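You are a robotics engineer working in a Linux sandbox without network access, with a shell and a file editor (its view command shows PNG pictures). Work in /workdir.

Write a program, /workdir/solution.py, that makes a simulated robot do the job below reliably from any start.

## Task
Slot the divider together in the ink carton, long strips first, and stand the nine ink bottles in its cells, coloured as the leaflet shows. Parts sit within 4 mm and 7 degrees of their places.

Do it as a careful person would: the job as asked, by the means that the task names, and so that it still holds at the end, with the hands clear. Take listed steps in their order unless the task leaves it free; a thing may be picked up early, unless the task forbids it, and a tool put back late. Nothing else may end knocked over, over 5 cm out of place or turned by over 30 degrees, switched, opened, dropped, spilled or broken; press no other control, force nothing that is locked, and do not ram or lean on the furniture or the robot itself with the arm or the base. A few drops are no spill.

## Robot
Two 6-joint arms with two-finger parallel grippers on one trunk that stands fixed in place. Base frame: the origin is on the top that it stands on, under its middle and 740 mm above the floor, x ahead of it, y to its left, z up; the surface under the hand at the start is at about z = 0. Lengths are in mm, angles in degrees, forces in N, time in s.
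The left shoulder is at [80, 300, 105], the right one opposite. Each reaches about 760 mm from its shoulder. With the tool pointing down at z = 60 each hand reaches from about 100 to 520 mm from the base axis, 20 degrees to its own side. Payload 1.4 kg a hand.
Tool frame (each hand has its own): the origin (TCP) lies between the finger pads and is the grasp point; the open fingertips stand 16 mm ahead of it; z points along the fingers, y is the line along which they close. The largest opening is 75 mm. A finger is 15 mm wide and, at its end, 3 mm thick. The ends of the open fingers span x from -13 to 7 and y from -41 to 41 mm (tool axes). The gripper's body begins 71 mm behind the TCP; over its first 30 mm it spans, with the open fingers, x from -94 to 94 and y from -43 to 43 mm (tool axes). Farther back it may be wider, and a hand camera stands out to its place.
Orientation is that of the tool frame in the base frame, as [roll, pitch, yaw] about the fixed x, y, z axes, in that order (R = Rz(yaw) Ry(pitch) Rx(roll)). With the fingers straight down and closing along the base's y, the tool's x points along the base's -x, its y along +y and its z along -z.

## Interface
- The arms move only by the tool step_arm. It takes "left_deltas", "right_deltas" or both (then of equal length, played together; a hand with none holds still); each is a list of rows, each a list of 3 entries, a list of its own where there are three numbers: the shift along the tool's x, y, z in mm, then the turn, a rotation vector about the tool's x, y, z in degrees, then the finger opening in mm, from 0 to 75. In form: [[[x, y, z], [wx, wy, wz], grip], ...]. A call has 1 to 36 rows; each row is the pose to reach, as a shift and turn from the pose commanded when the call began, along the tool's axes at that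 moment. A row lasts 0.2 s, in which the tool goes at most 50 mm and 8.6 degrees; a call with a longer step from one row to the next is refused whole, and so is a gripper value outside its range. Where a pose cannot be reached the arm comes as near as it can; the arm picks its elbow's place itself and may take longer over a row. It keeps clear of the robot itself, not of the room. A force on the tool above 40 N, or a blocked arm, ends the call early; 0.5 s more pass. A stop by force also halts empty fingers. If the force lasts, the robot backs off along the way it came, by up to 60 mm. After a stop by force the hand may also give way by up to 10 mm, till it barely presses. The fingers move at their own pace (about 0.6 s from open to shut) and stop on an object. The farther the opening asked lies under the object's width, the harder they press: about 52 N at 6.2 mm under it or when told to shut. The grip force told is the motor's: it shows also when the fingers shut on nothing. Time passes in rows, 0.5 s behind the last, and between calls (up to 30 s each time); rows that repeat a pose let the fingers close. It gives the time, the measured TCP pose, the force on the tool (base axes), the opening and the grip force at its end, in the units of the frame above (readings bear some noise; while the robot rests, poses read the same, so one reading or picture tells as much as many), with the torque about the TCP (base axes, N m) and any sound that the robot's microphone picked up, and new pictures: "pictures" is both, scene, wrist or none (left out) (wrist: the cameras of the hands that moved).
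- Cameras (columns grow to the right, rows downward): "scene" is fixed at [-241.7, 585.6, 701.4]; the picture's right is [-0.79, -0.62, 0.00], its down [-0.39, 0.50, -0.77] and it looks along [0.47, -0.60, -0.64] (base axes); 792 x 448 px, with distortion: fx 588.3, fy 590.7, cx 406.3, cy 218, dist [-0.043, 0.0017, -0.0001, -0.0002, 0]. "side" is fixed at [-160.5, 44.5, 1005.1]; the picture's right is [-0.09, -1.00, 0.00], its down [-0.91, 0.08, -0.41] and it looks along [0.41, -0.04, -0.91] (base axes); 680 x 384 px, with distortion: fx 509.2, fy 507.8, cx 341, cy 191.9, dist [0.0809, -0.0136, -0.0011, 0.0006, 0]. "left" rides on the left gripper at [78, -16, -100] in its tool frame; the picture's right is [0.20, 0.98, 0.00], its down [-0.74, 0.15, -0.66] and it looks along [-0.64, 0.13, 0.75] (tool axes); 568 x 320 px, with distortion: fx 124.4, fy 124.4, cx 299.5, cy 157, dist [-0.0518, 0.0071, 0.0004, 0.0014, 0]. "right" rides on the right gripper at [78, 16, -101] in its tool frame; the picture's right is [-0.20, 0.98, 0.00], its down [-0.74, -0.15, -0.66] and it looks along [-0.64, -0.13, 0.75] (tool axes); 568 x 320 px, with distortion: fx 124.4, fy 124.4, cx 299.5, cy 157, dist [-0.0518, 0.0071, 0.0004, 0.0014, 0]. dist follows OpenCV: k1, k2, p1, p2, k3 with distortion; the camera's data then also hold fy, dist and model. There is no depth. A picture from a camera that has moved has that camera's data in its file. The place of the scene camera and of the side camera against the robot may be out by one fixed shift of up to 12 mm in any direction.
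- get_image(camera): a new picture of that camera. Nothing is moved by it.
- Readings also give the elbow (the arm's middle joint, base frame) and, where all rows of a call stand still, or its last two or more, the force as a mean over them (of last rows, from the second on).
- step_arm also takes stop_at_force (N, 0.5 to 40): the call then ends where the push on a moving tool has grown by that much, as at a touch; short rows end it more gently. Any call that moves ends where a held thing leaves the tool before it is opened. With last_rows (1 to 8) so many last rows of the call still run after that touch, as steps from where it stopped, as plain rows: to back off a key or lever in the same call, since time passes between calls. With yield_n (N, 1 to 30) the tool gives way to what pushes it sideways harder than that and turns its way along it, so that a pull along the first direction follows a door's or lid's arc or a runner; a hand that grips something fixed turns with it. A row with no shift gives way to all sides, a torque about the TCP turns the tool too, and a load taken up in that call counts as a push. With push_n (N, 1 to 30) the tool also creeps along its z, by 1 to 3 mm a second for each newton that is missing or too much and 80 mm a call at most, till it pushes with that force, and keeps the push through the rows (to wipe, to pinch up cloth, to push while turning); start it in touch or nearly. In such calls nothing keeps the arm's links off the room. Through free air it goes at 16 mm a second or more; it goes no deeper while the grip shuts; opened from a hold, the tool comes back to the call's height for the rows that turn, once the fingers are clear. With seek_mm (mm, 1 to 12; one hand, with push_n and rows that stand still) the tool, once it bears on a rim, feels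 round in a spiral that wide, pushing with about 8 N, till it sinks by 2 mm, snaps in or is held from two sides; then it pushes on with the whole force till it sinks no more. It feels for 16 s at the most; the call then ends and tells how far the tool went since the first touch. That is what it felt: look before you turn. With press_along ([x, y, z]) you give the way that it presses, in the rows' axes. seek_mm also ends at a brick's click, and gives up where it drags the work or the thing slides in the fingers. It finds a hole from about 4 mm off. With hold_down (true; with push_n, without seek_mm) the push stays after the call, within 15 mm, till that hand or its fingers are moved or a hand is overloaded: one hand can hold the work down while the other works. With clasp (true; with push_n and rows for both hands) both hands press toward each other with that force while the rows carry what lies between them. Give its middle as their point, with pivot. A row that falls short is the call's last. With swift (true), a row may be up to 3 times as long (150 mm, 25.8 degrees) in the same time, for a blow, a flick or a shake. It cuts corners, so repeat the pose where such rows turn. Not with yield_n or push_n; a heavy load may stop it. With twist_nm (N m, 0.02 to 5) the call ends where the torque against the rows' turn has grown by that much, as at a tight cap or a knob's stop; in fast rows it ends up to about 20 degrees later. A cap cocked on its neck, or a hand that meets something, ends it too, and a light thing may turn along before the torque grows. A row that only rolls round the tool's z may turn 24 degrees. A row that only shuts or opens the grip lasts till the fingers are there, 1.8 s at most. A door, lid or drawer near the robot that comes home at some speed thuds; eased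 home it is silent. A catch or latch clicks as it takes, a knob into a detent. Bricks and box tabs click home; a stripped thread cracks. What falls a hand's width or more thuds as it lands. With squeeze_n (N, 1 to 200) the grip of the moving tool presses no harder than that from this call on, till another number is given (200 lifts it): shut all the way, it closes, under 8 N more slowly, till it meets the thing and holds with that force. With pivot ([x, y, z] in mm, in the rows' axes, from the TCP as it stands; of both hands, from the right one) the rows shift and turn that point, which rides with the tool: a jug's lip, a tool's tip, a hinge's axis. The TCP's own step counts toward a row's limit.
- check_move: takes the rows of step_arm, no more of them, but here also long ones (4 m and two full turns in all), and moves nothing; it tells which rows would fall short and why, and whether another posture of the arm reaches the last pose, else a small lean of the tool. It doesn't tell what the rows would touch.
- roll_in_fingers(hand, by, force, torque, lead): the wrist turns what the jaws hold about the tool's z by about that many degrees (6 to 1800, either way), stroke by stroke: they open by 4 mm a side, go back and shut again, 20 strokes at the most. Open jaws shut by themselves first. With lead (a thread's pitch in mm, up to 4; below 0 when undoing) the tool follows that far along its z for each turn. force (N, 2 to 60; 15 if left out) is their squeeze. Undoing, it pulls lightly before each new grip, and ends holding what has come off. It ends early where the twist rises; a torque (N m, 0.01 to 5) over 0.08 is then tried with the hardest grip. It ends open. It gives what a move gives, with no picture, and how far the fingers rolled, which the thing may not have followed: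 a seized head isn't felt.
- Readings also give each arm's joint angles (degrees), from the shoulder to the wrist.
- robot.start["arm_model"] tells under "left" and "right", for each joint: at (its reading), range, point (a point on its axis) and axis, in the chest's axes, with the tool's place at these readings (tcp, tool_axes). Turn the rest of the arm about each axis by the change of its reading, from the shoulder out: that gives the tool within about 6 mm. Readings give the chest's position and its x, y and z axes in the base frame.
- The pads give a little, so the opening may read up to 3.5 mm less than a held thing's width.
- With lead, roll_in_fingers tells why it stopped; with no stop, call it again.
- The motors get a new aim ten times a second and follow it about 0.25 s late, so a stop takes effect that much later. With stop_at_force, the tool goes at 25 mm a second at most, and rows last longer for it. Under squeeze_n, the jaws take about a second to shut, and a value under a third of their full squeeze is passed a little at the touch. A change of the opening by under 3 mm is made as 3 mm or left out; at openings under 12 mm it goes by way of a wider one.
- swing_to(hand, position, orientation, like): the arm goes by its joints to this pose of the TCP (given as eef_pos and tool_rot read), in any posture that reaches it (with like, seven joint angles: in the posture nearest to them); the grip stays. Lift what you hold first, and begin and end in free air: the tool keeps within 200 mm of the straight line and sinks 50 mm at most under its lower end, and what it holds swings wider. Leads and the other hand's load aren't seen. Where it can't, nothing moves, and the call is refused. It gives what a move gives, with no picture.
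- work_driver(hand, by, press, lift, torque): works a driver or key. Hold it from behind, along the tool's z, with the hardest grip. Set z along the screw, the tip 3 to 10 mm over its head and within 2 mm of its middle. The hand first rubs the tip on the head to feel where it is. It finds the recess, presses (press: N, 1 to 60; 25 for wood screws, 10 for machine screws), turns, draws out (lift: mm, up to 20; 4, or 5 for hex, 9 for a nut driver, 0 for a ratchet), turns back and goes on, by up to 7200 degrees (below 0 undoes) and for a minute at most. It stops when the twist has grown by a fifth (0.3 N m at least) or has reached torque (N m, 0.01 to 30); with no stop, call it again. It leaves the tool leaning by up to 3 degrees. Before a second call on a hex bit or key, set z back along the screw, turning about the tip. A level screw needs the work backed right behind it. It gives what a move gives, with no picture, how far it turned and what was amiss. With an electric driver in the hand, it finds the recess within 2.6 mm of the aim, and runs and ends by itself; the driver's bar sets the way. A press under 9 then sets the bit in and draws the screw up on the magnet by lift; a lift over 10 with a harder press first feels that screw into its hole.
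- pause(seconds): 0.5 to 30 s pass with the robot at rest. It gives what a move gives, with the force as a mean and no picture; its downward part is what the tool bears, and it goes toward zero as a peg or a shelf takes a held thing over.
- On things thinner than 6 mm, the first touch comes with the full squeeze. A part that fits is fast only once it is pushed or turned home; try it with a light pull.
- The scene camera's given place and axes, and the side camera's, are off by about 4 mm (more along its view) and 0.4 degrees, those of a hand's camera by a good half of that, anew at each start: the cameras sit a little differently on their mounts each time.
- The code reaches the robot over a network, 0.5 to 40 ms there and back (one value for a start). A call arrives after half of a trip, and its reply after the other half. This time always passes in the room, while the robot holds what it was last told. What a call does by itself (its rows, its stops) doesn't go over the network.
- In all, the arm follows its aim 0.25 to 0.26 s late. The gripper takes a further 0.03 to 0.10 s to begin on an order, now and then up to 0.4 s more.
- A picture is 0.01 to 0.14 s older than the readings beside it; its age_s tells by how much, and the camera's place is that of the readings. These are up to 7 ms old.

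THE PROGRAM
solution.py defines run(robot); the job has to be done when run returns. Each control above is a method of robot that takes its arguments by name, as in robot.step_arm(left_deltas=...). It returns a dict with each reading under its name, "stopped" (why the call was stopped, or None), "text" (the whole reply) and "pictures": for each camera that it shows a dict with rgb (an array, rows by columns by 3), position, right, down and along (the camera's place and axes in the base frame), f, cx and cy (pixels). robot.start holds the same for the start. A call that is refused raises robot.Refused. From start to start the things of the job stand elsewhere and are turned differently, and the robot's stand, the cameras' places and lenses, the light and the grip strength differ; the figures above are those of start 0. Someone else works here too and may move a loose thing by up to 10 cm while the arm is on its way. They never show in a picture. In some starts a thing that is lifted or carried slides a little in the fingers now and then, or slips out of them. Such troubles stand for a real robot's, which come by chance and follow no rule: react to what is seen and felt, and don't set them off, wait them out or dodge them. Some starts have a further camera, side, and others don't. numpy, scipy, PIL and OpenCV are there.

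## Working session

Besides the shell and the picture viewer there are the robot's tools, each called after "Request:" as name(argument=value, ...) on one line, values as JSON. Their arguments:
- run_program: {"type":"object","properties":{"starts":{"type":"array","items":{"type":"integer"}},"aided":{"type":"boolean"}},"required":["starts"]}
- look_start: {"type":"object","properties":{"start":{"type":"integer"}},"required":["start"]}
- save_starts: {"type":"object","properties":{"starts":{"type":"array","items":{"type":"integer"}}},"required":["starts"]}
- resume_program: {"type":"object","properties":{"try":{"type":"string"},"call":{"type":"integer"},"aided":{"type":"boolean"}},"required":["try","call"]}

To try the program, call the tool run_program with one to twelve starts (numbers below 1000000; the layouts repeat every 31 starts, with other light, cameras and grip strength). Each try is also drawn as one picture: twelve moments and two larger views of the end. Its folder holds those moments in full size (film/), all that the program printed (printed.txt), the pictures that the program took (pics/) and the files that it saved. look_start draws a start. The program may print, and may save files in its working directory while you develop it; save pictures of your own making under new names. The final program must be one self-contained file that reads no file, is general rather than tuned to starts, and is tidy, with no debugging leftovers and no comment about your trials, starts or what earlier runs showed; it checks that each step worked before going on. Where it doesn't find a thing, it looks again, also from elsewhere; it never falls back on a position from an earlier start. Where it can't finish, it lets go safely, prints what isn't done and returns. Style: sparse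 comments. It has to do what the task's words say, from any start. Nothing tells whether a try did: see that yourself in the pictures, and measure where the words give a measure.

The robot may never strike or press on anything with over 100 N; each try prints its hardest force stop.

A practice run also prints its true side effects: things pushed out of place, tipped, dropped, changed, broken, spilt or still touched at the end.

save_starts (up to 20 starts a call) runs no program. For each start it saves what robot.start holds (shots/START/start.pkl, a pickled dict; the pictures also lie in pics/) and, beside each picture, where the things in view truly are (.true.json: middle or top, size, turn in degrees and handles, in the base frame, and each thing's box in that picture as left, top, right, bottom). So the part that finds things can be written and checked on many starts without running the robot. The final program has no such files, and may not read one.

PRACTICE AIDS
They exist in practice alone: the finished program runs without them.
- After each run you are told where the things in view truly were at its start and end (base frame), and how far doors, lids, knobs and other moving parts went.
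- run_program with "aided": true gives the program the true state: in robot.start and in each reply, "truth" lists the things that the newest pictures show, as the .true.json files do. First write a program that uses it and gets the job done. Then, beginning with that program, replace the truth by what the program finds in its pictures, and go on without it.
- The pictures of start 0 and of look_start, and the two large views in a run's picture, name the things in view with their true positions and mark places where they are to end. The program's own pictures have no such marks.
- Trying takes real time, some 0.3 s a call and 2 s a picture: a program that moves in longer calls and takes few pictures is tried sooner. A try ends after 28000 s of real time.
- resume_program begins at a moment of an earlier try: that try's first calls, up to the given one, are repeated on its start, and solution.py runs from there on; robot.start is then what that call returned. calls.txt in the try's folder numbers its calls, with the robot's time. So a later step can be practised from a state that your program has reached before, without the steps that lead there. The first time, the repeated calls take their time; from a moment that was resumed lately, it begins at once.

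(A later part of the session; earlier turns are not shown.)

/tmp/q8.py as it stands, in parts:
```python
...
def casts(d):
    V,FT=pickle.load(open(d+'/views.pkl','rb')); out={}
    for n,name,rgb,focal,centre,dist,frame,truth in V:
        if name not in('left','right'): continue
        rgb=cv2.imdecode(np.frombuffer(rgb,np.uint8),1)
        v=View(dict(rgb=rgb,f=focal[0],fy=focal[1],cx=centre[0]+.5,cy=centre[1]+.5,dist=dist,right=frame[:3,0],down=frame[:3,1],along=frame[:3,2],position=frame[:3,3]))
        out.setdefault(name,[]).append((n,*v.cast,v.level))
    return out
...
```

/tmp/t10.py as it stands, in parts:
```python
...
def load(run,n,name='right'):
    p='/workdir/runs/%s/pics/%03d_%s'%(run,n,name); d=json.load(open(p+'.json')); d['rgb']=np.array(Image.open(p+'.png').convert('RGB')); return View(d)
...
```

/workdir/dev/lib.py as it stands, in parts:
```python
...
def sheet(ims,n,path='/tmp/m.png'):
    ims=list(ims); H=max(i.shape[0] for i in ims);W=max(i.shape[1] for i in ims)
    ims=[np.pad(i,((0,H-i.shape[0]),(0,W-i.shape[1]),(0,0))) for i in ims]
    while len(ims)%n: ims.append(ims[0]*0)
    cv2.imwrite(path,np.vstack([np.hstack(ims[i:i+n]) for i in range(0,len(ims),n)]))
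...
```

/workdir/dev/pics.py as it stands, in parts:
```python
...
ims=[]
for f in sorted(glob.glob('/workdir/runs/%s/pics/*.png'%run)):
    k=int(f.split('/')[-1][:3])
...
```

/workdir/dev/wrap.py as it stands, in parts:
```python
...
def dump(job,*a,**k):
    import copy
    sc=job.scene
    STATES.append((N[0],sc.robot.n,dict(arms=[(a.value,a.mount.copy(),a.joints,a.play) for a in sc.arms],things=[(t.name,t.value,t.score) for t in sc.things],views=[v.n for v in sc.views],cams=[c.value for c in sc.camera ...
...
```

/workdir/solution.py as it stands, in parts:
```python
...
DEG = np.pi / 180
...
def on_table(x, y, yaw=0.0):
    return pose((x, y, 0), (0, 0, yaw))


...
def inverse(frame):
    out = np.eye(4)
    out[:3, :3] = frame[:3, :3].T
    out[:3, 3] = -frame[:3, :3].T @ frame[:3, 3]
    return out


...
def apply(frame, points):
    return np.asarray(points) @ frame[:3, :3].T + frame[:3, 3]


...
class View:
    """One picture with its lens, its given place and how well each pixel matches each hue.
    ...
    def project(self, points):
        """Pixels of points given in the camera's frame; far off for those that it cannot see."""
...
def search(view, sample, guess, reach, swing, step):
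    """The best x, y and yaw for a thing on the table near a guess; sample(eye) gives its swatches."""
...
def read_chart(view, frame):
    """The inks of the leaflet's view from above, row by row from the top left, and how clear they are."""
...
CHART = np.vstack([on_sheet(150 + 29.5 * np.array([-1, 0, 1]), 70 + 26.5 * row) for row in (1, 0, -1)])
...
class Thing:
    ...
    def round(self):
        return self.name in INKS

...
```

View /workdir/runs/051_start834/film.png

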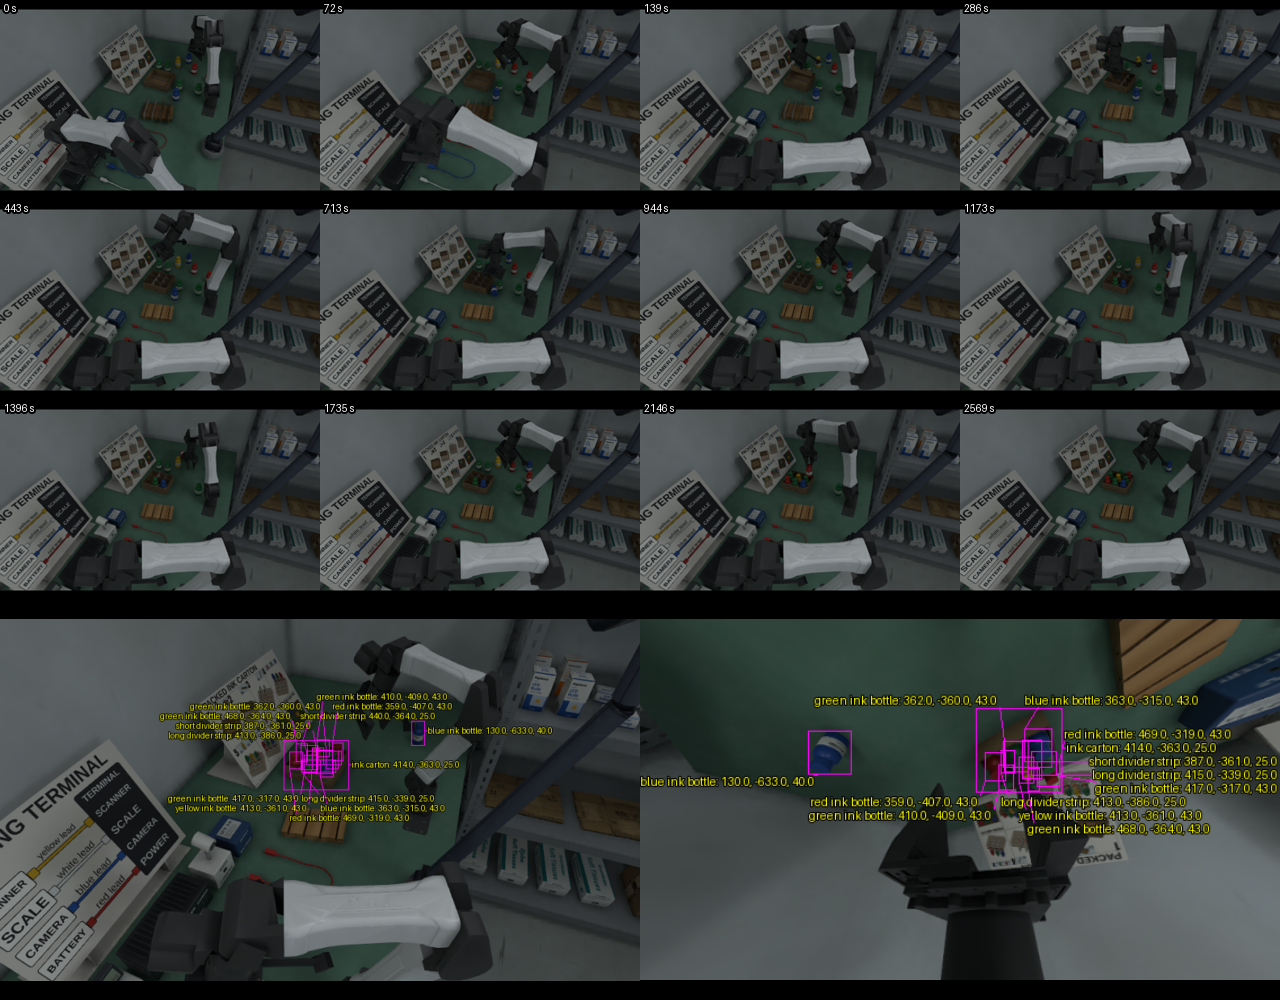

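```bash
cd /workdir; sed -n 267,372p solution.py; echo ...; sed -n 612,648p solution.py
```

```text
# ---------------------------------------------------------------- vision

# Hues as log(R/G) and log(B/G).
HUES = {"table": (-0.38, -0.10), "card": (0.14, -0.26), "pale": (-0.03, 0.0), "line": (-0.5, 0.6),
        "red": (1.2, 0.0), "green": (-0.95, -0.47), "blue": (-0.62, 0.68), "yellow": (0.14, -1.4)}
LUMA = np.array([0.299, 0.587, 0.114])
CHROMA = np.array([[1.0, -0.2], [-1.0, -0.2], [0.0, 0.4]])
Fit = namedtuple("Fit", "frame information support count")


class View:
    """One picture with its lens, its given place and how well each pixel matches each hue.

    casts are the colour casts of the same camera's earlier pictures.
    """

    def __init__(self, picture, casts=()):
        self.rgb = np.asarray(picture["rgb"], np.float32)
        self.focal = np.array([picture["f"], picture.get("fy", picture["f"])])
        self.centre = np.array([picture["cx"], picture["cy"]]) - 0.5
        self.dist = np.asarray(picture.get("dist", np.zeros(5)), float)
        self.frame = np.eye(4)
        axes = np.array([picture["right"], picture["down"], picture["along"]]).T
        self.frame[:3, :3], self.frame[:3, 3] = Rotation.from_matrix(axes).as_matrix(), picture["position"]
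        self.in_front = []
        self._maps = {}
        logs = np.log(cv2.GaussianBlur(self.rgb, (0, 0), 0.8) + 4)
        chroma = logs[..., [0, 2]] - logs[..., [1]]
        # The table's hue tells the camera's colour cast, which trades red against blue but leaves green nearly alone.
        off, self.level = chroma - HUES["table"], np.median(logs)
        usual, leeway = (np.median(casts, 0), 0.04) if len(casts) > 2 else (np.zeros(2), np.inf)
        table, self.cast = (abs(off @ [1, 1]) < 0.22) & (abs(off @ [1, -1]) < 0.9), usual
        for _ in range(2):
            if table.mean() > 0.02:
                self.cast = np.clip(np.median(off[table], 0), usual - leeway, usual + leeway)
                self.level = np.median(logs[table])
                table = np.linalg.norm(off - self.cast, axis=-1) < 0.17
        self.chroma, self.light = (chroma - self.cast).astype(np.float32), logs.mean(-1)

    def match(self, hue):
        if hue not in self._maps:
            self._maps[hue] = np.clip(self._match(hue), 0, 1).astype(np.float32)
        return self._maps[hue]

    def _match(self, hue):
        a, b = self.chroma[..., 0], self.chroma[..., 1]
        if hue.startswith("not "):
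            return 1 - self.match(hue[4:])
        if hue == "line":
            return (b - a + 0.3) / 0.4
        if hue == "paper":
            return self.match("pale") * np.clip((self.light - self.level) / 0.35, 0, 1)
        if hue == "print":
            return 1 - self.match("paper") - self.match("table")
        if hue == "ink":
            return np.max([self.match(ink) for ink in INKS], 0)
        aim = np.array(HUES[hue])
        if hue in INKS:
            base = np.array(HUES["table" if hue == "green" else "card" if hue == "yellow" else "pale"])
            way = aim - base
            along = ((a - base[0]) * way[0] + (b - base[1]) * way[1]) / (way @ way)
            across = abs((a - base[0]) * way[1] - (b - base[1]) * way[0]) / (way @ way)
            return np.clip((along - 0.25) / 0.3, 0, 1) * np.clip(2 - across / np.maximum(0.28 * along, 0.01), 0, 1)
        if hue == "card":
            a, b = a - np.clip(a - aim[0], 0, 0.15), b - np.clip(b - aim[1], -0.25, 0)
        return 1.7 - np.hypot(a - aim[0], b - aim[1]) / 0.13

    def project(self, points):
        """Pixels of points given in the camera's frame; far off for those that it cannot see."""
        depth = points[..., 2]
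        x, y = points[..., 0] / np.maximum(depth, 1e-3), points[..., 1] / np.maximum(depth, 1e-3)
        k1, k2, p1, p2, k3 = self.dist
        limit = 1.5 * np.sum((np.array(self.rgb.shape[1::-1]) * 0.6 / self.focal) ** 2)
        r = np.minimum(x * x + y * y, limit)
        gain = 1 + r * (k1 + r * (k2 + r * k3))
        pixels = np.stack([x * gain + 2 * p1 * x * y + p2 * (r + 2 * x * x),
                           y * gain + p1 * (r + 2 * y * y) + 2 * p2 * x * y], -1) * self.focal + self.centre
        return np.where((r < limit)[..., None], pixels, -1e4)

    def inside(self, pixels, margin=0):
        height, width = self.rgb.shape[:2]
        return ((pixels >= margin) & (pixels <= np.array([width, height]) - 1 - margin)).all(-1)

    def read(self, image, pixels):
        flat = pixels.reshape(-1, 2).astype(np.float32)
        padded = np.zeros((-(-len(flat) // 1024) * 1024 + 1024, 2), np.float32)
        padded[:len(flat)] = flat
        out = cv2.remap(image, padded.reshape(-1, 1024, 2), None, cv2.INTER_LINEAR)
        return out.reshape((-1,) + image.shape[2:])[:len(flat)].reshape(pixels.shape[:-1] + image.shape[2:])

    def visible(self, points):
        """Whether points in the camera's frame are in the picture and clear of known things in front."""
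        return self.inside(self.project(points), 1) & (cast(np.zeros(3), points, self.in_front)[0] > 1)


def swatches(model, eye, fineness=18):
    """Points on and just round a model as the eye sees it, grouped by the hue that they should show."""
    anchors = model.edges(eye).points
    middle = (anchors.min(0) + anchors.max(0)) / 2
    radius = np.linalg.norm(anchors - middle, axis=1).max() * 1.15 + 10
    forward = unit(middle - eye)
    across = unit(np.cross(forward, [0.6, 0.8, 0.0] if abs(forward[2]) > 0.9 else EZ))
    steps = grid(*[np.linspace(-radius, radius, 2 * fineness)] * 2)
    rays = middle - eye + steps[:, :1] * across + steps[:, 1:] * np.cross(forward, across)
    length, which, _ = cast(eye, rays, model.solids)
    halo = cast(eye, rays, placed(model.solids, np.eye(4), 10.0))[0]
...
                found = other
        return self.offset @ found.frame, found.support * (found.count >= 12)


def on_sheet(right, up):
    """Points of the leaflet; its origin is the middle of its lower edge, and x points behind it."""
    right, up = grid(np.atleast_1d(right), np.atleast_1d(up)).T
    return np.c_[up * np.sin(SHEET_LEAN), -right, up * np.cos(SHEET_LEAN)]


def leaflet_swatches(eye):
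    rows = np.arange(20, 250, 32)
    return {"paper": np.vstack([on_sheet(np.arange(-200, 201, 25), [5, 13]), on_sheet([-204, 205], rows),
                                on_sheet([-100, 0, 101], rows[:6])]),
            "print": np.vstack([on_sheet([-160, -145, -55, -40, 45, 60], [55, 75, 170, 190]),
                                on_sheet([140, 155], [165, 185])]),
            "ink": CHART,
            "table": on_sheet(np.arange(-200, 201, 25), 0) - 8 * EX}


def read_chart(view, frame):
    """The inks of the leaflet's view from above, row by row from the top left, and how clear they are."""
    shifts = on_sheet(*[np.arange(-16, 17, 2)] * 2)
    points = CHART[:, None] + on_sheet([-4, 0, 4], [-4, 0, 4])
    pixels = view.project(apply(inverse(view.frame) @ frame, shifts[:, None, None] + points))
    matches = np.stack([view.read(view.match(ink), pixels).mean(-1) for ink in INKS], -1)
    ranked = np.sort(matches, -1)
    margins = ranked[..., -1] - ranked[..., -2]
    best = (margins.mean(1) + margins.min(1)).argmax()
    return tuple(INKS[k] for k in matches[best].argmax(1)), margins[best].min()


CHART = np.vstack([on_sheet(150 + 29.5 * np.array([-1, 0, 1]), 70 + 26.5 * row) for row in (1, 0, -1)])


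# ---------------------------------------------------------------- arms
```

```bash
cd /workdir; sed -n 958,1322p solution.py
```

```text
# ---------------------------------------------------------------- what stands where

BOTTLES = {ink: BottleModel(ink) for ink in INKS}
BOTTLE_BULK = [hull(np.vstack([ring(21.5, 0, 8), ring(21.5, 50, 8), ring(15.2, 61, 8)])),
               hull(np.vstack([ring(15.2, 0, 8), ring(15.2, BOTTLE_HEIGHT, 8)]))]
TABLE = box((-900, -1500, -100), (1500, 1500, 0))
POLE = [hull(np.vstack([ring(55, 0, 8), ring(55, 85, 8)])), hull(np.vstack([ring(38, 0, 8), ring(32, 900, 8)]))]
# How a bottle may come to rest on or against the carton and the stand: its middle's height, and its slope in degrees.
ATTITUDES = {"carton": [(66, 0), (63, 27), (63, -27), (63, 55), (57, -50), (44, 90), (44, -90), (87, 90),
                        (40, 40), (40, -40)],
             "stand": [(42, 0), (61, 90), (30, 22), (30, -22)]}
LEAFLET_BULK = [hull(np.vstack([on_sheet([-215, 215], [0, 300]), on_sheet([-215, 215], 0) + 140 * EX]))]


class Thing:
    """Something that stands on the table; value holds its x, y and yaw.

    doubt is how far off these may be when it is first seen, and jitter how far they may creep between looks.
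    proof is the most edges that a picture has shown of it since it was last sought.
    """

    doubt, jitter = np.array([60, 60, 15 * DEG]), np.array([1, 1, 0.5 * DEG])

    def __init__(self, name, model, value):
        self.name, self.model, self.value = name, model, np.array(value, float)
        self.contents, self.awaited = [], []
        self.votes, self.proof, self.score, self.lost = 0, 0, 0.0, False

    @property
    def frame(self):
        return self.frame_at(self.value)

    @property
    def round(self):
        return self.name in INKS

    def frame_at(self, value):
        return on_table(*value)

    def bulk(self):
        return placed(BOTTLE_BULK if self.name in INKS else self.model.solids + self.contents, self.frame)

    def seek(self, view, reach, swing, step=6.0):
        """The value near its own that the picture suits best, and how well."""
        attitude = self.frame_at(np.r_[0, 0, 0, self.value[3:]])

        def sample(eye):
            groups = swatches(self.model, apply(inverse(attitude), eye))
            return {hue: apply(attitude, points) for hue, points in groups.items()}

        place, score = search(view, sample, self.value[:3], reach, 0 if self.round else swing, step)
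        return np.r_[place, self.value[3:]], score


class Fallen(Thing):
    """A bottle that has fallen; value holds its middle's x and y, its cap's heading, its height and its slope."""

    round, jitter = False, np.array([1.5, 1.5, DEG, 0.2, 0.2 * DEG])

    def __init__(self, ink, place, heading=0.0, height=BOTTLE_RADIUS, slope=0.0):
        super().__init__(ink, BOTTLES[ink], [*place, heading, height, slope])
        self.doubt = np.r_[Thing.doubt, (0.5, 0.5 * DEG) if height == BOTTLE_RADIUS else (10, 12 * DEG)]

    def frame_at(self, value):
        x, y, heading, height, slope = value
        return on_table(x, y, heading) @ pose(height * EZ, (np.pi / 2 - slope) * EY) @ pose(-BOTTLE_HEIGHT / 2 * EZ)


def standing(ink, place):
    return Thing(ink, BOTTLES[ink], [*place, 0])


class FixedCamera:
    """value holds the shift and turn of its true place from the given one."""

    def __init__(self, name, picture):
        self.name, self.given, self.value = name, View(picture).frame, np.zeros(6)


def nearest(things, place, reach):
    distances = {thing: np.linalg.norm(thing.value[:2] - place) for thing in things}
    return min((thing for thing in things if distances[thing] < reach), key=distances.get, default=None)


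class Scene:
    """One Kalman filter over the things' places, the arms' joint errors and the fixed cameras' errors."""

    def __init__(self, robot):
        self.robot, self.rows, self.spread = robot, {}, np.zeros((0, 0))
        self.arms = [Arm(robot, name) for name in ("left", "right")]
        self.cameras = [FixedCamera(name, picture) for name, picture in robot.start["pictures"].items()
                        if name not in ("left", "right")]
        for arm, other in (self.arms, self.arms[::-1]):
            arm.keep_clear = robot_bulk(arm, other)
            self.add(arm, np.radians([1.5, 2, 2, 2, 2, 1.5]))
        for camera in self.cameras:
            self.add(camera, [7.0] * 3 + [0.4 * DEG] * 3)
        self.pictured = {arm: arm.joints for arm in self.arms}
        self.mounts, self.casts = defaultdict(list), defaultdict(list)
        self.things, self.carton, self.stand, self.views, self.upset = [], None, None, [], False
        self.leaflet, self.leaflet_score, self.charts = None, 0.0, Counter()

    @property
    def bottles(self):
        return [thing for thing in self.things if thing.name in INKS]

    @property
    def chart_known(self):
        return max(self.charts.values(), default=0) > 1

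    def add(self, member, sigmas):
        self.rows[member] = len(self.spread) + np.arange(len(sigmas))
        self.spread = np.pad(self.spread, (0, len(sigmas)))
        self.loosen(member, sigmas)

    def loosen(self, member, sigmas):
        self.spread[self.rows[member], self.rows[member]] += np.square(sigmas)

    def look(self, eye):
        reply = self.robot.get_image(camera=eye.name)
        view = View(reply["pictures"][eye.name], self.casts[eye])
        self.casts[eye].append(view.cast)
        view.eye, view.hand = eye, []
        view.room = POLE + [solid for arm in self.arms if arm is not eye for solid in arm_bulk(arm, arm.posture)]
        if eye in self.arms:
            eye.opening = reply.get(eye.name + "_grip_width", eye.opening)
            if eye.opening > 70:
                self.find_fingers(view, eye)
            links = eye.posture - eye.value
            view.place = lambda value: eye.tool(links + value) @ eye.mount
            view.hand = placed(hand_solids(eye.opening), inverse(eye.mount), 2.0)
            view.joints = eye.joints
        else:
            view.place = functools.partial(nudged, eye.given)
        self.prepare(view)
        return view

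    def find_fingers(self, view, arm):
        """Sets the camera's place on the hand by where it sees the open fingers."""
        spread = np.diag([3.0] * 3 + [0.001] * 3) ** 2
        found = fit(view, finger_model(75.0), inverse(arm.mount), spread, reaches=(4, 3, 2, 1.5))
        if found.support > 0.55:
            self.mounts[arm].append(inverse(found.frame)[:3, 3])
            arm.mount[:3, 3] = np.median(self.mounts[arm], 0)

    def prepare(self, view, *subjects):
        """Brings the view's place up to date, and lists what may hide the subjects in it."""
        view.frame = view.place(view.eye.value)
        solids = list(view.room)
        for thing in self.things:
            solids += placed(thing.contents + thing.awaited, thing.frame, 1.5) if thing in subjects else thing.bulk()
        if self.leaflet is not None:
            solids += placed(LEAFLET_BULK, self.leaflet)
        view.in_front = view.hand + placed(solids, inverse(view.frame))

    def fit_thing(self, view, thing, start, spread):
        """The fit, how unlikely it is, and the filter's change and new spread with it."""
        def relative(change):
            return inverse(view.place(view.eye.value + change[:6])) @ thing.frame_at(thing.value + change[6:])

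        rows = np.r_[self.rows[view.eye], self.rows[thing]]
        guess = relative(np.zeros(len(rows)))
        slopes = np.stack([between(guess, relative(d)) for d in np.eye(len(rows)) * 1e-4], -1) * 1e4
        pixel = np.linalg.norm(guess[:3, 3]) / view.focal[0]
        noise = pixel * np.repeat([0.2, (0.7 if thing.name in INKS else 0.15) * DEG], 3)
        expected = slopes @ spread[np.ix_(rows, rows)] @ slopes.T + np.diag(noise ** 2)
        found = fit(view, thing.model, guess, expected, inverse(view.frame) @ thing.frame_at(start))
        prior, away = np.linalg.inv(expected), between(guess, found.frame)
        gain = spread[:, rows] @ slopes.T @ prior
        gained = expected - np.linalg.inv(prior + found.information)
        return found, away @ prior @ away, gain @ away, spread - gain @ gained @ gain.T

    def observe(self, view, thing, start, least):
        """Fits the thing's model to the picture and takes the result in; False if it does not fit."""
        if view.eye in self.arms and view.joints is not self.pictured[view.eye]:
            # The links flex by a share of the joints' travel.
            self.loosen(view.eye, np.hypot(0.05 * DEG, 0.012 * (view.joints - self.pictured[view.eye])))
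            self.pictured[view.eye] = view.joints
        self.prepare(view, thing)
        moved = self.spread.copy()
        moved[self.rows[thing], self.rows[thing]] += thing.doubt ** 2
        # A few edges of a large thing fit in many places, so it takes more of them to tell that it has moved.
        for spread, fewest in ((self.spread, 12), (moved, 12 if thing.name in INKS else max(36, thing.proof))):
            found, surprise, change, spread = self.fit_thing(view, thing, start, spread)
            if found.support >= least and found.count >= fewest and surprise < 30:
                self.spread, thing.lost, thing.proof = spread, False, max(thing.proof, found.count)
                for member, rows in self.rows.items():
                    member.value = member.value + change[rows]
                self.prepare(view)
                return True
        return False

    def enter(self, view, thing, least):
        """Takes a newly seen thing in, if its model fits."""
        self.add(thing, thing.doubt)
        if not self.observe(view, thing, thing.value, least):
            del self.rows[thing]
            return False
        self.things.append(thing)
        return True

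    def forget(self, thing):
        self.things = [other for other in self.things if other is not thing]

    def discover(self, views, name, model, swing, least):
        """Takes the carton or the stand in from the view that shows it best."""
        options = []
        for view in views:
            self.prepare(view)
            for place in blobs(view, "card", 30, 110, 0.3, 3):
                pixel = np.linalg.norm(view.frame[:3, 3] - [*place, 0]) / view.focal[0]
                if pixel < 4.5 and not nearest([thing for thing in (self.carton, self.stand) if thing], place, 100):
                    thing = Thing(name, model, [*place, 0])
                    thing.value, score = thing.seek(view, 45, swing, 9.0)
                    options.append((score - 0.03 * pixel, view, thing))
        for score, view, thing in sorted(options, key=lambda option: -option[0]):
            if score > 0.56 and self.enter(view, thing, least):
                return thing
        return None

    def locate(self, view, thing, reaches):
        """Looks for a known thing in ever wider rounds about its place, and takes it in if it is there."""
        for reach in reaches:
            self.prepare(view, thing)
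            start, score = thing.seek(view, reach, reach / 3 * DEG) if reach else (thing.value, 1.0)
            # Fewer edges will do where a wide search by hue comes back to the same place.
            stays = reach > 100 and score > 0.7 and np.linalg.norm((start - thing.value)[:2]) < 15
            least = (0.55 if thing.name in INKS else 0.62) - 0.17 * stays
            if score > 0.5 and self.observe(view, thing, start, least):
                return True
        return False

    def turn_about(self, view, thing):
        """Tries the thing the other way round, as from afar the stand looks much alike from both ends."""
        thing.value[2] += np.pi
        found = self.locate(view, thing, (25, 120))
        thing.value[2] -= np.pi * (not found)
        return found

    def spot_leaflet(self, view):
        view.frame, view.in_front = view.place(view.eye.value), []
        place, score = search(view, leaflet_swatches, (480, -80, 0), (170, 480), 10 * DEG, 8.0)
        chart, margin = read_chart(view, on_table(*place))
        margin *= max(Counter(chart).values()) < 7
        if score + 0.15 * margin > max(self.leaflet_score, 0.75):
            self.leaflet, self.leaflet_score = on_table(*place), score + 0.15 * margin
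        if score > 0.6 and margin > 0.1:
            self.charts[chart] += margin

    def fallen(self, view, ink, place):
        """The fallen bottle that best explains a patch of ink which shows over this place, if any does."""
        def merit(option):
            spread = np.diag(limits(8, (10, 10, 0.01)) ** 2)
            found = fit(view, option.model, inverse(view.frame) @ option.frame, spread)
            return option.score + 0.25 * found.support + 0.03 * (option.value[3] == BOTTLE_RADIUS)

        eye, options = view.frame[:3, 3], []
        attitudes = [(thing, *each) for thing in (self.carton, self.stand) if self.over(thing, place, 35)
                     for each in ATTITUDES[thing.name]]
        for thing, height, slope in attitudes + [(None, BOTTLE_RADIUS, 0)]:
            option = Fallen(ink, place + (place - eye[:2]) * (60 - height) / (eye[2] - 60), 0.0, height, slope * DEG)
            option.value, option.score = option.seek(view, 36, np.pi * (abs(slope) < 90))
            middle, leaning = option.value[:2], abs(slope) % 90 and height <= 40
            possible = self.over(thing, middle, 30 if leaning else 8) if thing else True
            possible &= height > 40 or not self.over(self.carton, middle, 0)
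            axis = apply(inverse(view.frame) @ option.frame, np.outer([8, 24, 40, 56, 72], EZ))
            if possible and option.score > (0.74 if height > 40 else 0.8) and self.seated(view, ink, axis).mean() < 0.7:
                options.append(option)
        return max(options, key=merit, default=None)

    def seated(self, view, ink, points):
        """Whether the lines of sight to points in the camera's frame meet bottles of this ink in their cells."""
        solids = [solid for thing in self.things for solid in placed(thing.contents, thing.frame, 2.0)
                  if solid.hue == ink]
        return cast(np.zeros(3), points, placed(solids, inverse(view.frame)))[1] >= 0

    def spot_bottles(self, view):
        """Finds the bottles in view, and drops those that are plainly no longer there."""
        seen = [bottle for bottle in self.bottles if not bottle.round and self.locate(view, bottle, (0,))]
        for ink in INKS:
            self.prepare(view)
            for place in blobs(view, ink, 60, 30, 0.4, 10):
                known = [bottle for bottle in self.bottles if bottle.name == ink]
                self.prepare(view, nearest([bottle for bottle in known if bottle not in seen], place, 80))
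                point = apply(inverse(view.frame), [(*place, 60)])
                if view.visible(point * 0.9 if self.upset else point).all() and not self.seated(view, ink, point).any():
                    seen.append(self.spot_bottle(view, ink, place, known, seen))
        for bottle in sorted(self.bottles, key=lambda bottle: bottle.score):
            bottle.votes = min(bottle.votes + 1, 2) if bottle in seen else bottle.votes - 2 * self.absent(view, bottle)
            twins = [other for other in self.bottles if other is not bottle and other.name == bottle.name]
            if bottle.votes <= 0 or nearest(twins, bottle.value[:2], 25):
                self.forget(bottle)

    def spot_bottle(self, view, ink, place, known, seen):
        found, hidden_by = standing(ink, place), view.in_front
        if not self.over(self.carton, place, 0):
            found.value, found.score = found.seek(view, 36, 0)
        bottle = nearest(known, found.value[:2], 38)
        if bottle and bottle.round and bottle not in seen and found.score > (0.7 if self.upset else 0.55):
            if self.observe(view, bottle, found.value, 0.5):
                bottle.score = max(bottle.score, found.score)
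                return bottle
        sharp = np.linalg.norm(view.frame[:3, 3] - [*place, 60]) < 3.2 * view.focal[0]
        if self.upset and sharp and found.score < 0.88:
            view.in_front = hidden_by
            other = self.fallen(view, ink, place)
            if other and other.score > found.score + 0.03:
                found, bottle = other, nearest(known, other.value[:2], 38)
        if bottle in seen and bottle or found.score <= max(0.66, bottle.score if bottle else 0):
            return None
        things = self.things
        self.forget(bottle)
        if self.enter(view, found, 0.55):
            return found
        self.things = things
        return None

    @staticmethod
    def over(thing, place, margin):
        half = (CARTON if thing and thing.name == "carton" else STAND)[:2] / 2
        return bool(thing) and (abs(apply(inverse(thing.frame), [*place, 0])[:2]) < half + margin).all()

    def absent(self, view, bottle):
        """Whether the view shows the bottle's place well, and none of its ink there."""
        self.prepare(view, bottle)
        points = apply(inverse(view.frame) @ bottle.frame, np.vstack([ring(8, z, 4) for z in (50, 62, 74)]))
        clear = view.visible(points).all() and np.linalg.norm(points[0]) < 3.5 * view.focal[0]
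        return clear and view.read(view.match(bottle.name), view.project(points)).mean() < 0.15

    def digest(self, views):
        self.views += views
        if not self.chart_known:
            for view in views:
                self.spot_leaflet(view)
        self.carton = self.carton or self.discover(views, "carton", carton_model(), 90 * DEG, 0.8)
        self.stand = self.stand or self.discover(views, "stand", stand_model(range(4)), 180 * DEG, 0.6)
        for view in views:
            for thing in filter(None, (self.carton, self.stand)):
                self.locate(view, thing, (120 if thing.lost else 60,))
            self.spot_bottles(view)

    def bare(self):
        """Places on the table, and how far round each the last survey showed it bare."""
        xs, ys = np.arange(-40, 640, 10.0), np.arange(-800, 600, 10.0)
        places, votes = grid(xs, ys), 0.0
        for view in self.views:
            self.prepare(view)
            points = apply(inverse(view.frame), np.c_[places, np.zeros(len(places))])
            votes += view.visible(points) * (view.read(view.match("table"), view.project(points)) - 0.4)
        room = distance_transform_edt(np.pad((votes > 0).reshape(len(xs), len(ys)), 1))[1:-1, 1:-1]
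        return places, 10 * room.ravel()

    def spots(self, arm):
        """Bare places in the arm's reach, the roomiest first."""
        places, room = self.bare()
        awkward = abs(np.linalg.norm(places - arm.points[0, :2], axis=1) - 340)
        remote, chosen = np.linalg.norm(places - self.carton.value[:2], axis=1), []
        for k in np.argsort(0.3 * awkward + 0.1 * remote - np.minimum(room, 90)):
            if room[k] > 45 and awkward[k] < 150 and all(np.linalg.norm(places[k] - other) > 70 for other in chosen):
                chosen.append(places[k])
        return chosen[:10]
```

```bash
cd /workdir/dev; cat surv.py; echo ------; cat common.py | head -80; echo ------; cat lib.py | head -40; echo -----; cat mk.sh
```

```text
from lib import *
from common import load
import types,time,sys,pickle,glob
def truth(s):
    d,t=load(s)
    c=[x for x in t if x['name']=='ink carton'][0]; C=np.r_[c['centre'][:2],c['yaw']*DEG]
    B=[(x['name'].split()[0],np.array(x['centre'][:2])) for x in t if 'bottle' in x['name']]
    L=[x for x in t if 'long' in x['name']]; Sh=[x for x in t if 'short' in x['name']]
    a=np.mean([x['centre'] for x in L],0); b=np.mean([x['centre'] for x in Sh],0)
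    return C,np.r_[((a+b)/2)[:2],np.arctan2(*(b-a)[1::-1])-np.pi/2],B
import lib
def replay(s,skip=()):
    start,log=pickle.load(open(f'../runs/013_start{s}/log.pkl','rb'))
    rob=types.SimpleNamespace(start=start); sc=Scene(rob)
    def views(which):
        for k in which:
            name,st,p=log[k]
            if name in skip: continue
            for a in sc.arms: a.joints,a.play,a.opening=st[a.name]
            eye=[e for e in sc.arms+sc.cameras if e.name==name][0]
            rob.get_image=lambda camera:{'pictures':{camera:p}}
            yield sc.look(eye)
    return sc,views
if __name__=='__main__':
  ALL=[]; lib.DEBUG=lambda *a: a[0]!='  leaf' and print('   ',*a)
  for s in map(int,sys.argv[1:]):
    C,S,B=truth(s); sc,views=replay(s,['side']); print('start',s); t0=time.time(); LOG.clear()
    for which in ([0,1,2,3,4,8,9,10],[5,6,7,11,12,13]):
        sc.digest(list(views(which)))
        print(sc.carton and sc.carton.value-C,sc.stand and sc.stand.value-S,'%.0fs'%(time.time()-t0),sc.leaflet[:2,3],[round(float(x),2) for x in sc.charts.values()],len(sc.bottles),' '.join('%s%d:%.0f'%(b.name[0],b.votes,min(np.linalg.norm(b.value[:2]-p) for n,p in B if n==b.name)) for b in sc.bottles))
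    for e in LOG: ALL.append((s,*e,min(np.linalg.norm(e[2]-p) for n,p in B if n==e[1])))
  T=np.array([e[4:] for e in ALL if e[-1]<35]); print(len(T),np.percentile(T,[1,5,25,50,95],axis=0))
  for e in ALL:
    if e[-1]>=35 and e[4]>0.52: print(e[:3],e[3].round(),np.array(e[4:]))
------
import pickle, json, numpy as np, glob, os, cv2
def load(s):
    d=pickle.load(open(f'/workdir/shots/{s}/start.pkl','rb'))
    th={}
    for f in glob.glob(f'/workdir/shots/{s}/pics/*.true.json'):
        for t in json.load(open(f))['things']:
            th[(t['name'],tuple(t['centre']))]=t
    return d,[th[k] for k in sorted(th)]
------
import glob,sys
SRC='\n'.join(open(f).read().rstrip('\n')+'\n' for f in sorted(glob.glob('/workdir/dev/src/[0-9]*.py')))
open('/tmp/built.py','w').write(SRC)
exec(compile(SRC,'/tmp/built.py','exec'),globals())
np.set_printoptions(suppress=True,linewidth=200,precision=2)
def overlay(view,items,crop=(170,0,430,220),s=3,title=''):
    x0,y0,x1,y1=crop
    im=view.rgb[y0:y1,x0:x1,::-1]; im=np.clip(im*min(3,220/np.percentile(im,99.5)),0,255).astype(np.uint8)
    im=cv2.resize(im,None,fx=s,fy=s,interpolation=cv2.INTER_CUBIC)
    for model,frame in items:
        mk=sort_edges(view,model,frame)
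        if not len(mk.points): continue
        o,w=find_edges(view,mk,1.5)
        for u,k,oo,ww in zip(mk.pixels,mk.kinds,o,w):
            c=(0,0,255) if ww==0 else (255,0,255) if abs(oo)>0.8 else [(0,255,255),(255,255,0),(0,255,0),(255,255,255)][k]
            cv2.circle(im,(int(((u[0]-x0+.5)*s-.5)*16),int(((u[1]-y0+.5)*s-.5)*16)),16,c,-1,cv2.LINE_AA,4)
    cv2.putText(im,title,(3,14),0,0.5,(255,255,255),1)
    return im
def sheet(ims,n,path='/tmp/m.png'):
    ims=list(ims); H=max(i.shape[0] for i in ims);W=max(i.shape[1] for i in ims)
    ims=[np.pad(i,((0,H-i.shape[0]),(0,W-i.shape[1]),(0,0))) for i in ims]
    while len(ims)%n: ims.append(ims[0]*0)
    cv2.imwrite(path,np.vstack([np.hstack(ims[i:i+n]) for i in range(0,len(ims),n)]))
def pose_of(r,h):
    T=np.eye(4); T[:3,:3]=Rotation.from_euler('xyz',r[h+'_tool_rot'],degrees=True).as_matrix(); T[:3,3]=r[h+'_eef_pos']; return T
def show6(v): return np.r_[v[:3],np.degrees(v[3:])]
LOG=[]
def DEBUG(*a): print(*a)
def yaw_of(frame): return np.arctan2(frame[1, 0], frame[0, 0])
-----
#!/bin/bash
# mk.sh 'args'  -> dev wrapper as solution.py
printf "import sys\nsys.path.insert(0,'/workdir/dev')\nimport wrap\ndef run(robot):\n    wrap.main(robot,%s)\n" "$1" > /workdir/solution.py
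```

```bash
cd /workdir/dev; cat > leafx.py <<'E'
from lib import *
import json,glob,sys,os
from PIL import Image
def pics(run,upto):
    for f in sorted(glob.glob(run+'/pics/*.png'),key=lambda f:int(os.path.basename(f).split('_')[0])):
        n,cam=os.path.basename(f)[:-4].split('_'); n=int(n)
        if 0<n<=upto:
            p=json.load(open(f[:-4]+'.json')); p['rgb']=np.array(Image.open(f).convert('RGB')); yield n,cam,p
if __name__=='__main__':
    run=glob.glob('/workdir/runs/'+sys.argv[1])[0]; casts=defaultdict(list); ims=[]
    for n,cam,p in pics(run,int(sys.argv[2])):
        v=View(p,casts[cam]); casts[cam].append(v.cast)
        place,score=search(v,leaflet_swatches,(480,-80,0),(170,480),10*DEG,8.0)
        chart,margin=read_chart(v,on_table(*place))
        print(n,cam,place.round(2),'%.2f'%score,''.join(c[0] for c in chart),'%.2f'%margin,v.cast)
        if score>0.6:
            px=v.project(apply(inverse(v.frame)@on_table(*place),CHART)); c=px.mean(0).astype(int); r=40
            im=cv2.getRectSubPix(v.rgb[...,::-1].astype(np.uint8).copy(),(2*r+1,2*r+1),tuple(map(float,c)))
            im=np.clip(im*220./np.percentile(im,98),0,255).astype(np.uint8); im=cv2.resize(im,None,fx=5,fy=5,interpolation=cv2.INTER_NEAREST)
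            for u in px: cv2.circle(im,tuple(((u-c+r+.5)*5).astype(int)),2,(255,255,255),-1)
            cv2.putText(im,'%d %s %s %.2f'%(n,cam,''.join(c[0] for c in chart),margin),(3,14),0,0.5,(0,255,255),1); ims.append(im)
    sheet(ims,4)
E
PYTHONPATH=.:$PYTHONPATH python leafx.py 051_start834 50; ls ../runs/051_start834/pics | grep png | sort -n | head -24 | tr '\n' ' '; sed -n '/^def search/,/^def blobs/p' ../solution.py; grep -n "OUTLOOKS\|^CELLS\|^PARKED\|^CARRY" -A1 ../solution.py | head -30
```

```text
6 scene [ 558.4  -432.64   -0.04] 0.81 bgrgygrgb 0.01 [ 0.05 -0.04]
7 side [ 547.2  -420.16   -0.04] 0.84 bgrgygrgb 0.12 [ 0.06 -0.03]
8 left [434.24 187.84  -0.27] 0.65 bbrbbrbbr 0.00 [0.03 0.  ]
9 right [476.16 110.08  -0.31] 0.54 bbbbbbbbb 0.21 [-0.02  0.01]
11 left [495.68 204.16  -0.13] 0.56 rbrrrbrrb 0.00 [ 0.02 -0.  ]
14 left [493.76 121.6   -0.08] 0.60 brrbbbbbb 0.00 [ 0.01 -0.01]
18 right [ 560.64 -412.8    -0.03] 0.68 bgrgygrgg 0.36 [-0.01  0.01]
20 right [ 544.96 -396.8    -0.04] 0.62 rrrrrrrrr 0.00 [-0.01  0.01]
25 left [475.84 142.08  -0.03] 0.55 bbbbbbbbb 0.10 [0.03 0.  ]
29 left [475.52 201.92  -0.17] 0.57 brrrbbrbb 0.00 [ 0.02 -0.  ]
33 left [354.56 286.08  -0.16] 0.61 brrbrrbrr 0.00 [0.04 0.01]
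37 right [470.4  163.52  -0.07] 0.59 brbbbbbbb 0.00 [-0.02  0.01]
41 right [ 571.2 -416.     0. ] 0.77 rrrrrrrrr 0.00 [0.01 0.02]
45 right [ 563.2  -427.52   -0.07] 0.72 brrryrrrb 0.00 [-0.02  0.01]
000_left.png 000_right.png 000_scene.png 000_side.png 006_scene.png 007_side.png 008_left.png 009_right.png 011_left.png 014_left.png 018_right.png 020_right.png 025_left.png 029_left.png 033_left.png 037_right.png 041_right.png 045_right.png 051_right.png 053_right.png 055_right.png 059_right.png 065_right.png 068_right.png def search(view, sample, guess, reach, swing, step):
    """The best x, y and yaw for a thing on the table near a guess; sample(eye) gives its swatches."""
    (x, y, yaw), best, turn = guess, 0.0, 10 * DEG
    for _ in range(3):
        count = np.ceil(np.broadcast_to(reach, 2) / step)
        shifts = grid(*[np.arange(-n, n + 1) * step for n in count])
        options = []
        for angle in yaw + np.arange(-round(swing / turn), round(swing / turn) + 1) * turn:
            trial = on_table(x, y, angle)
            score = scores(view, sample(apply(inverse(trial), view.frame[:3, 3])), trial, shifts)
            options.append((score.max(), angle, *(shifts[score.argmax()] + [x, y])))
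        best, yaw, x, y = max(options)
        reach, step, swing, turn = step * 1.2, step / 2.5, min(swing, turn * 0.8), turn / 2.5
    return np.array([x, y, yaw]), best


def blobs(view, hue, z, size, least, most):
654:CARRY = np.radians([0.0, -25, 110, 75, 90, 0])
655:PARKED = CARRY - 25 * DEG * np.eye(6)[0]
656-JOINT_SETS = np.array(list(itertools.product((0, 1), repeat=6))[1:])
--
1327:CELLS = [pose((*(CELL_PITCH * [k % 3 - 1, 1 - k // 3]), CARD)) for k in range(9)]
1328-WALLS = [pose(turn=k * 90 * DEG * EZ) @ pose((0, (CARTON[1 - k % 2] - CARD) / 2, CARTON[2])) for k in range(4)]
--
1331:OUTLOOKS = [[(CARRY, 25, 0), (CARRY, 70, 0)], [(FAR, 50, 70), (FAR, 10, -70), (FAR, 0, 70)]]
1332-Part = namedtuple("Part", "kind holder seat")
--
1579:        for outlooks in OUTLOOKS:
1580-            for arm in scene.arms:
```

View /tmp/m.png

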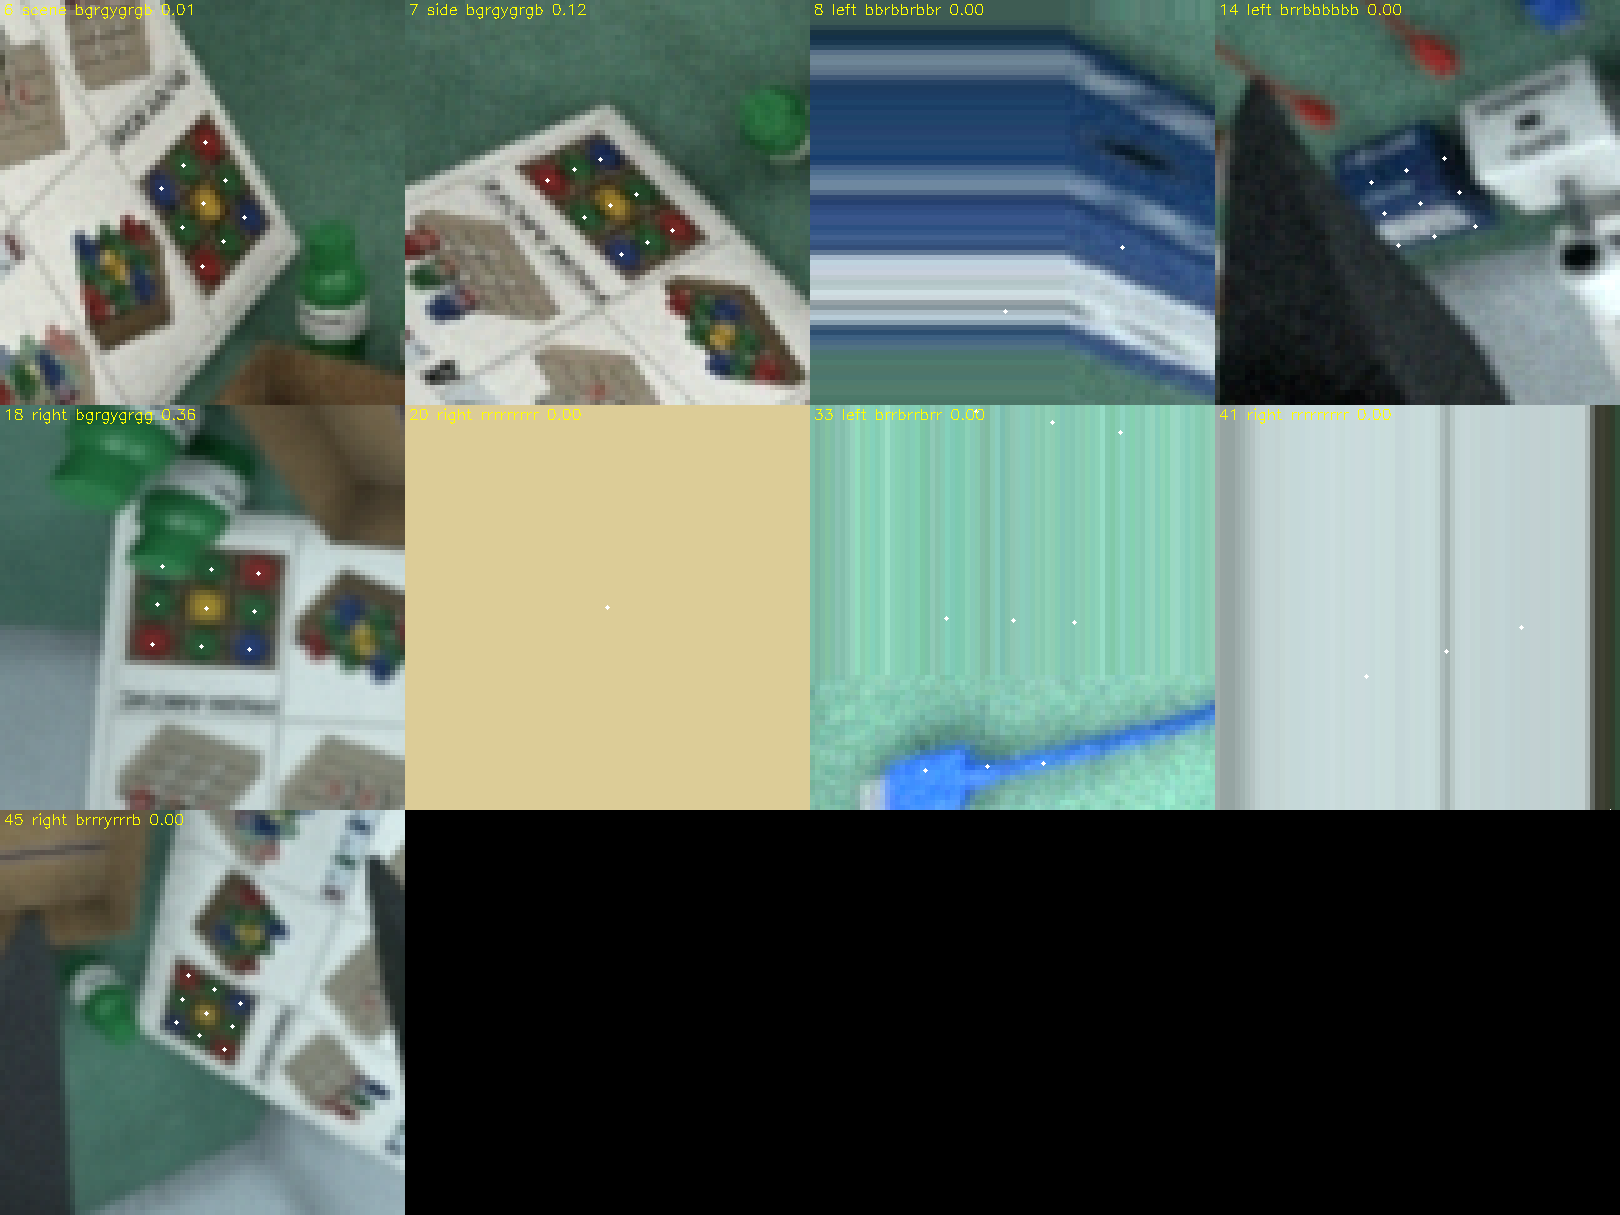

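```bash
cd /workdir/dev; nproc; cat > leafall.py <<'E'
import os; os.environ['OMP_NUM_THREADS']=os.environ['OPENBLAS_NUM_THREADS']='1'
from leafx import *
import pickle,multiprocessing as mp
cv2.setNumThreads(1)
def one(run):
    out=[]; casts=defaultdict(list)
    for n,cam,p in pics(run,20):
        v=View(p,casts[cam]); casts[cam].append(v.cast)
        place,score=search(v,leaflet_swatches,(480,-80,0),(170,480),10*DEG,8.0)
        out.append((n,cam,place,score,[c for c in casts[cam][:-1]]))
    return run,out
if __name__=='__main__':
    runs=[r for r in sorted(glob.glob('/workdir/runs/0[2-5]*')) if os.path.exists(r+'/pics/006_scene.png')]
    seen={}
    for r in runs: seen[r.split('start')[1]]=r
    runs=list(seen.values()); print(len(runs),flush=True)
    with mp.Pool(os.cpu_count()) as P: res=P.map(one,runs,1)
    pickle.dump(res,open('leafall.pkl','wb'))
E
time PYTHONPATH=.:$PYTHONPATH python leafall.py
```

```text
2
143
real	2m28.657s
user	4m25.418s
sys	0m20.855s
```

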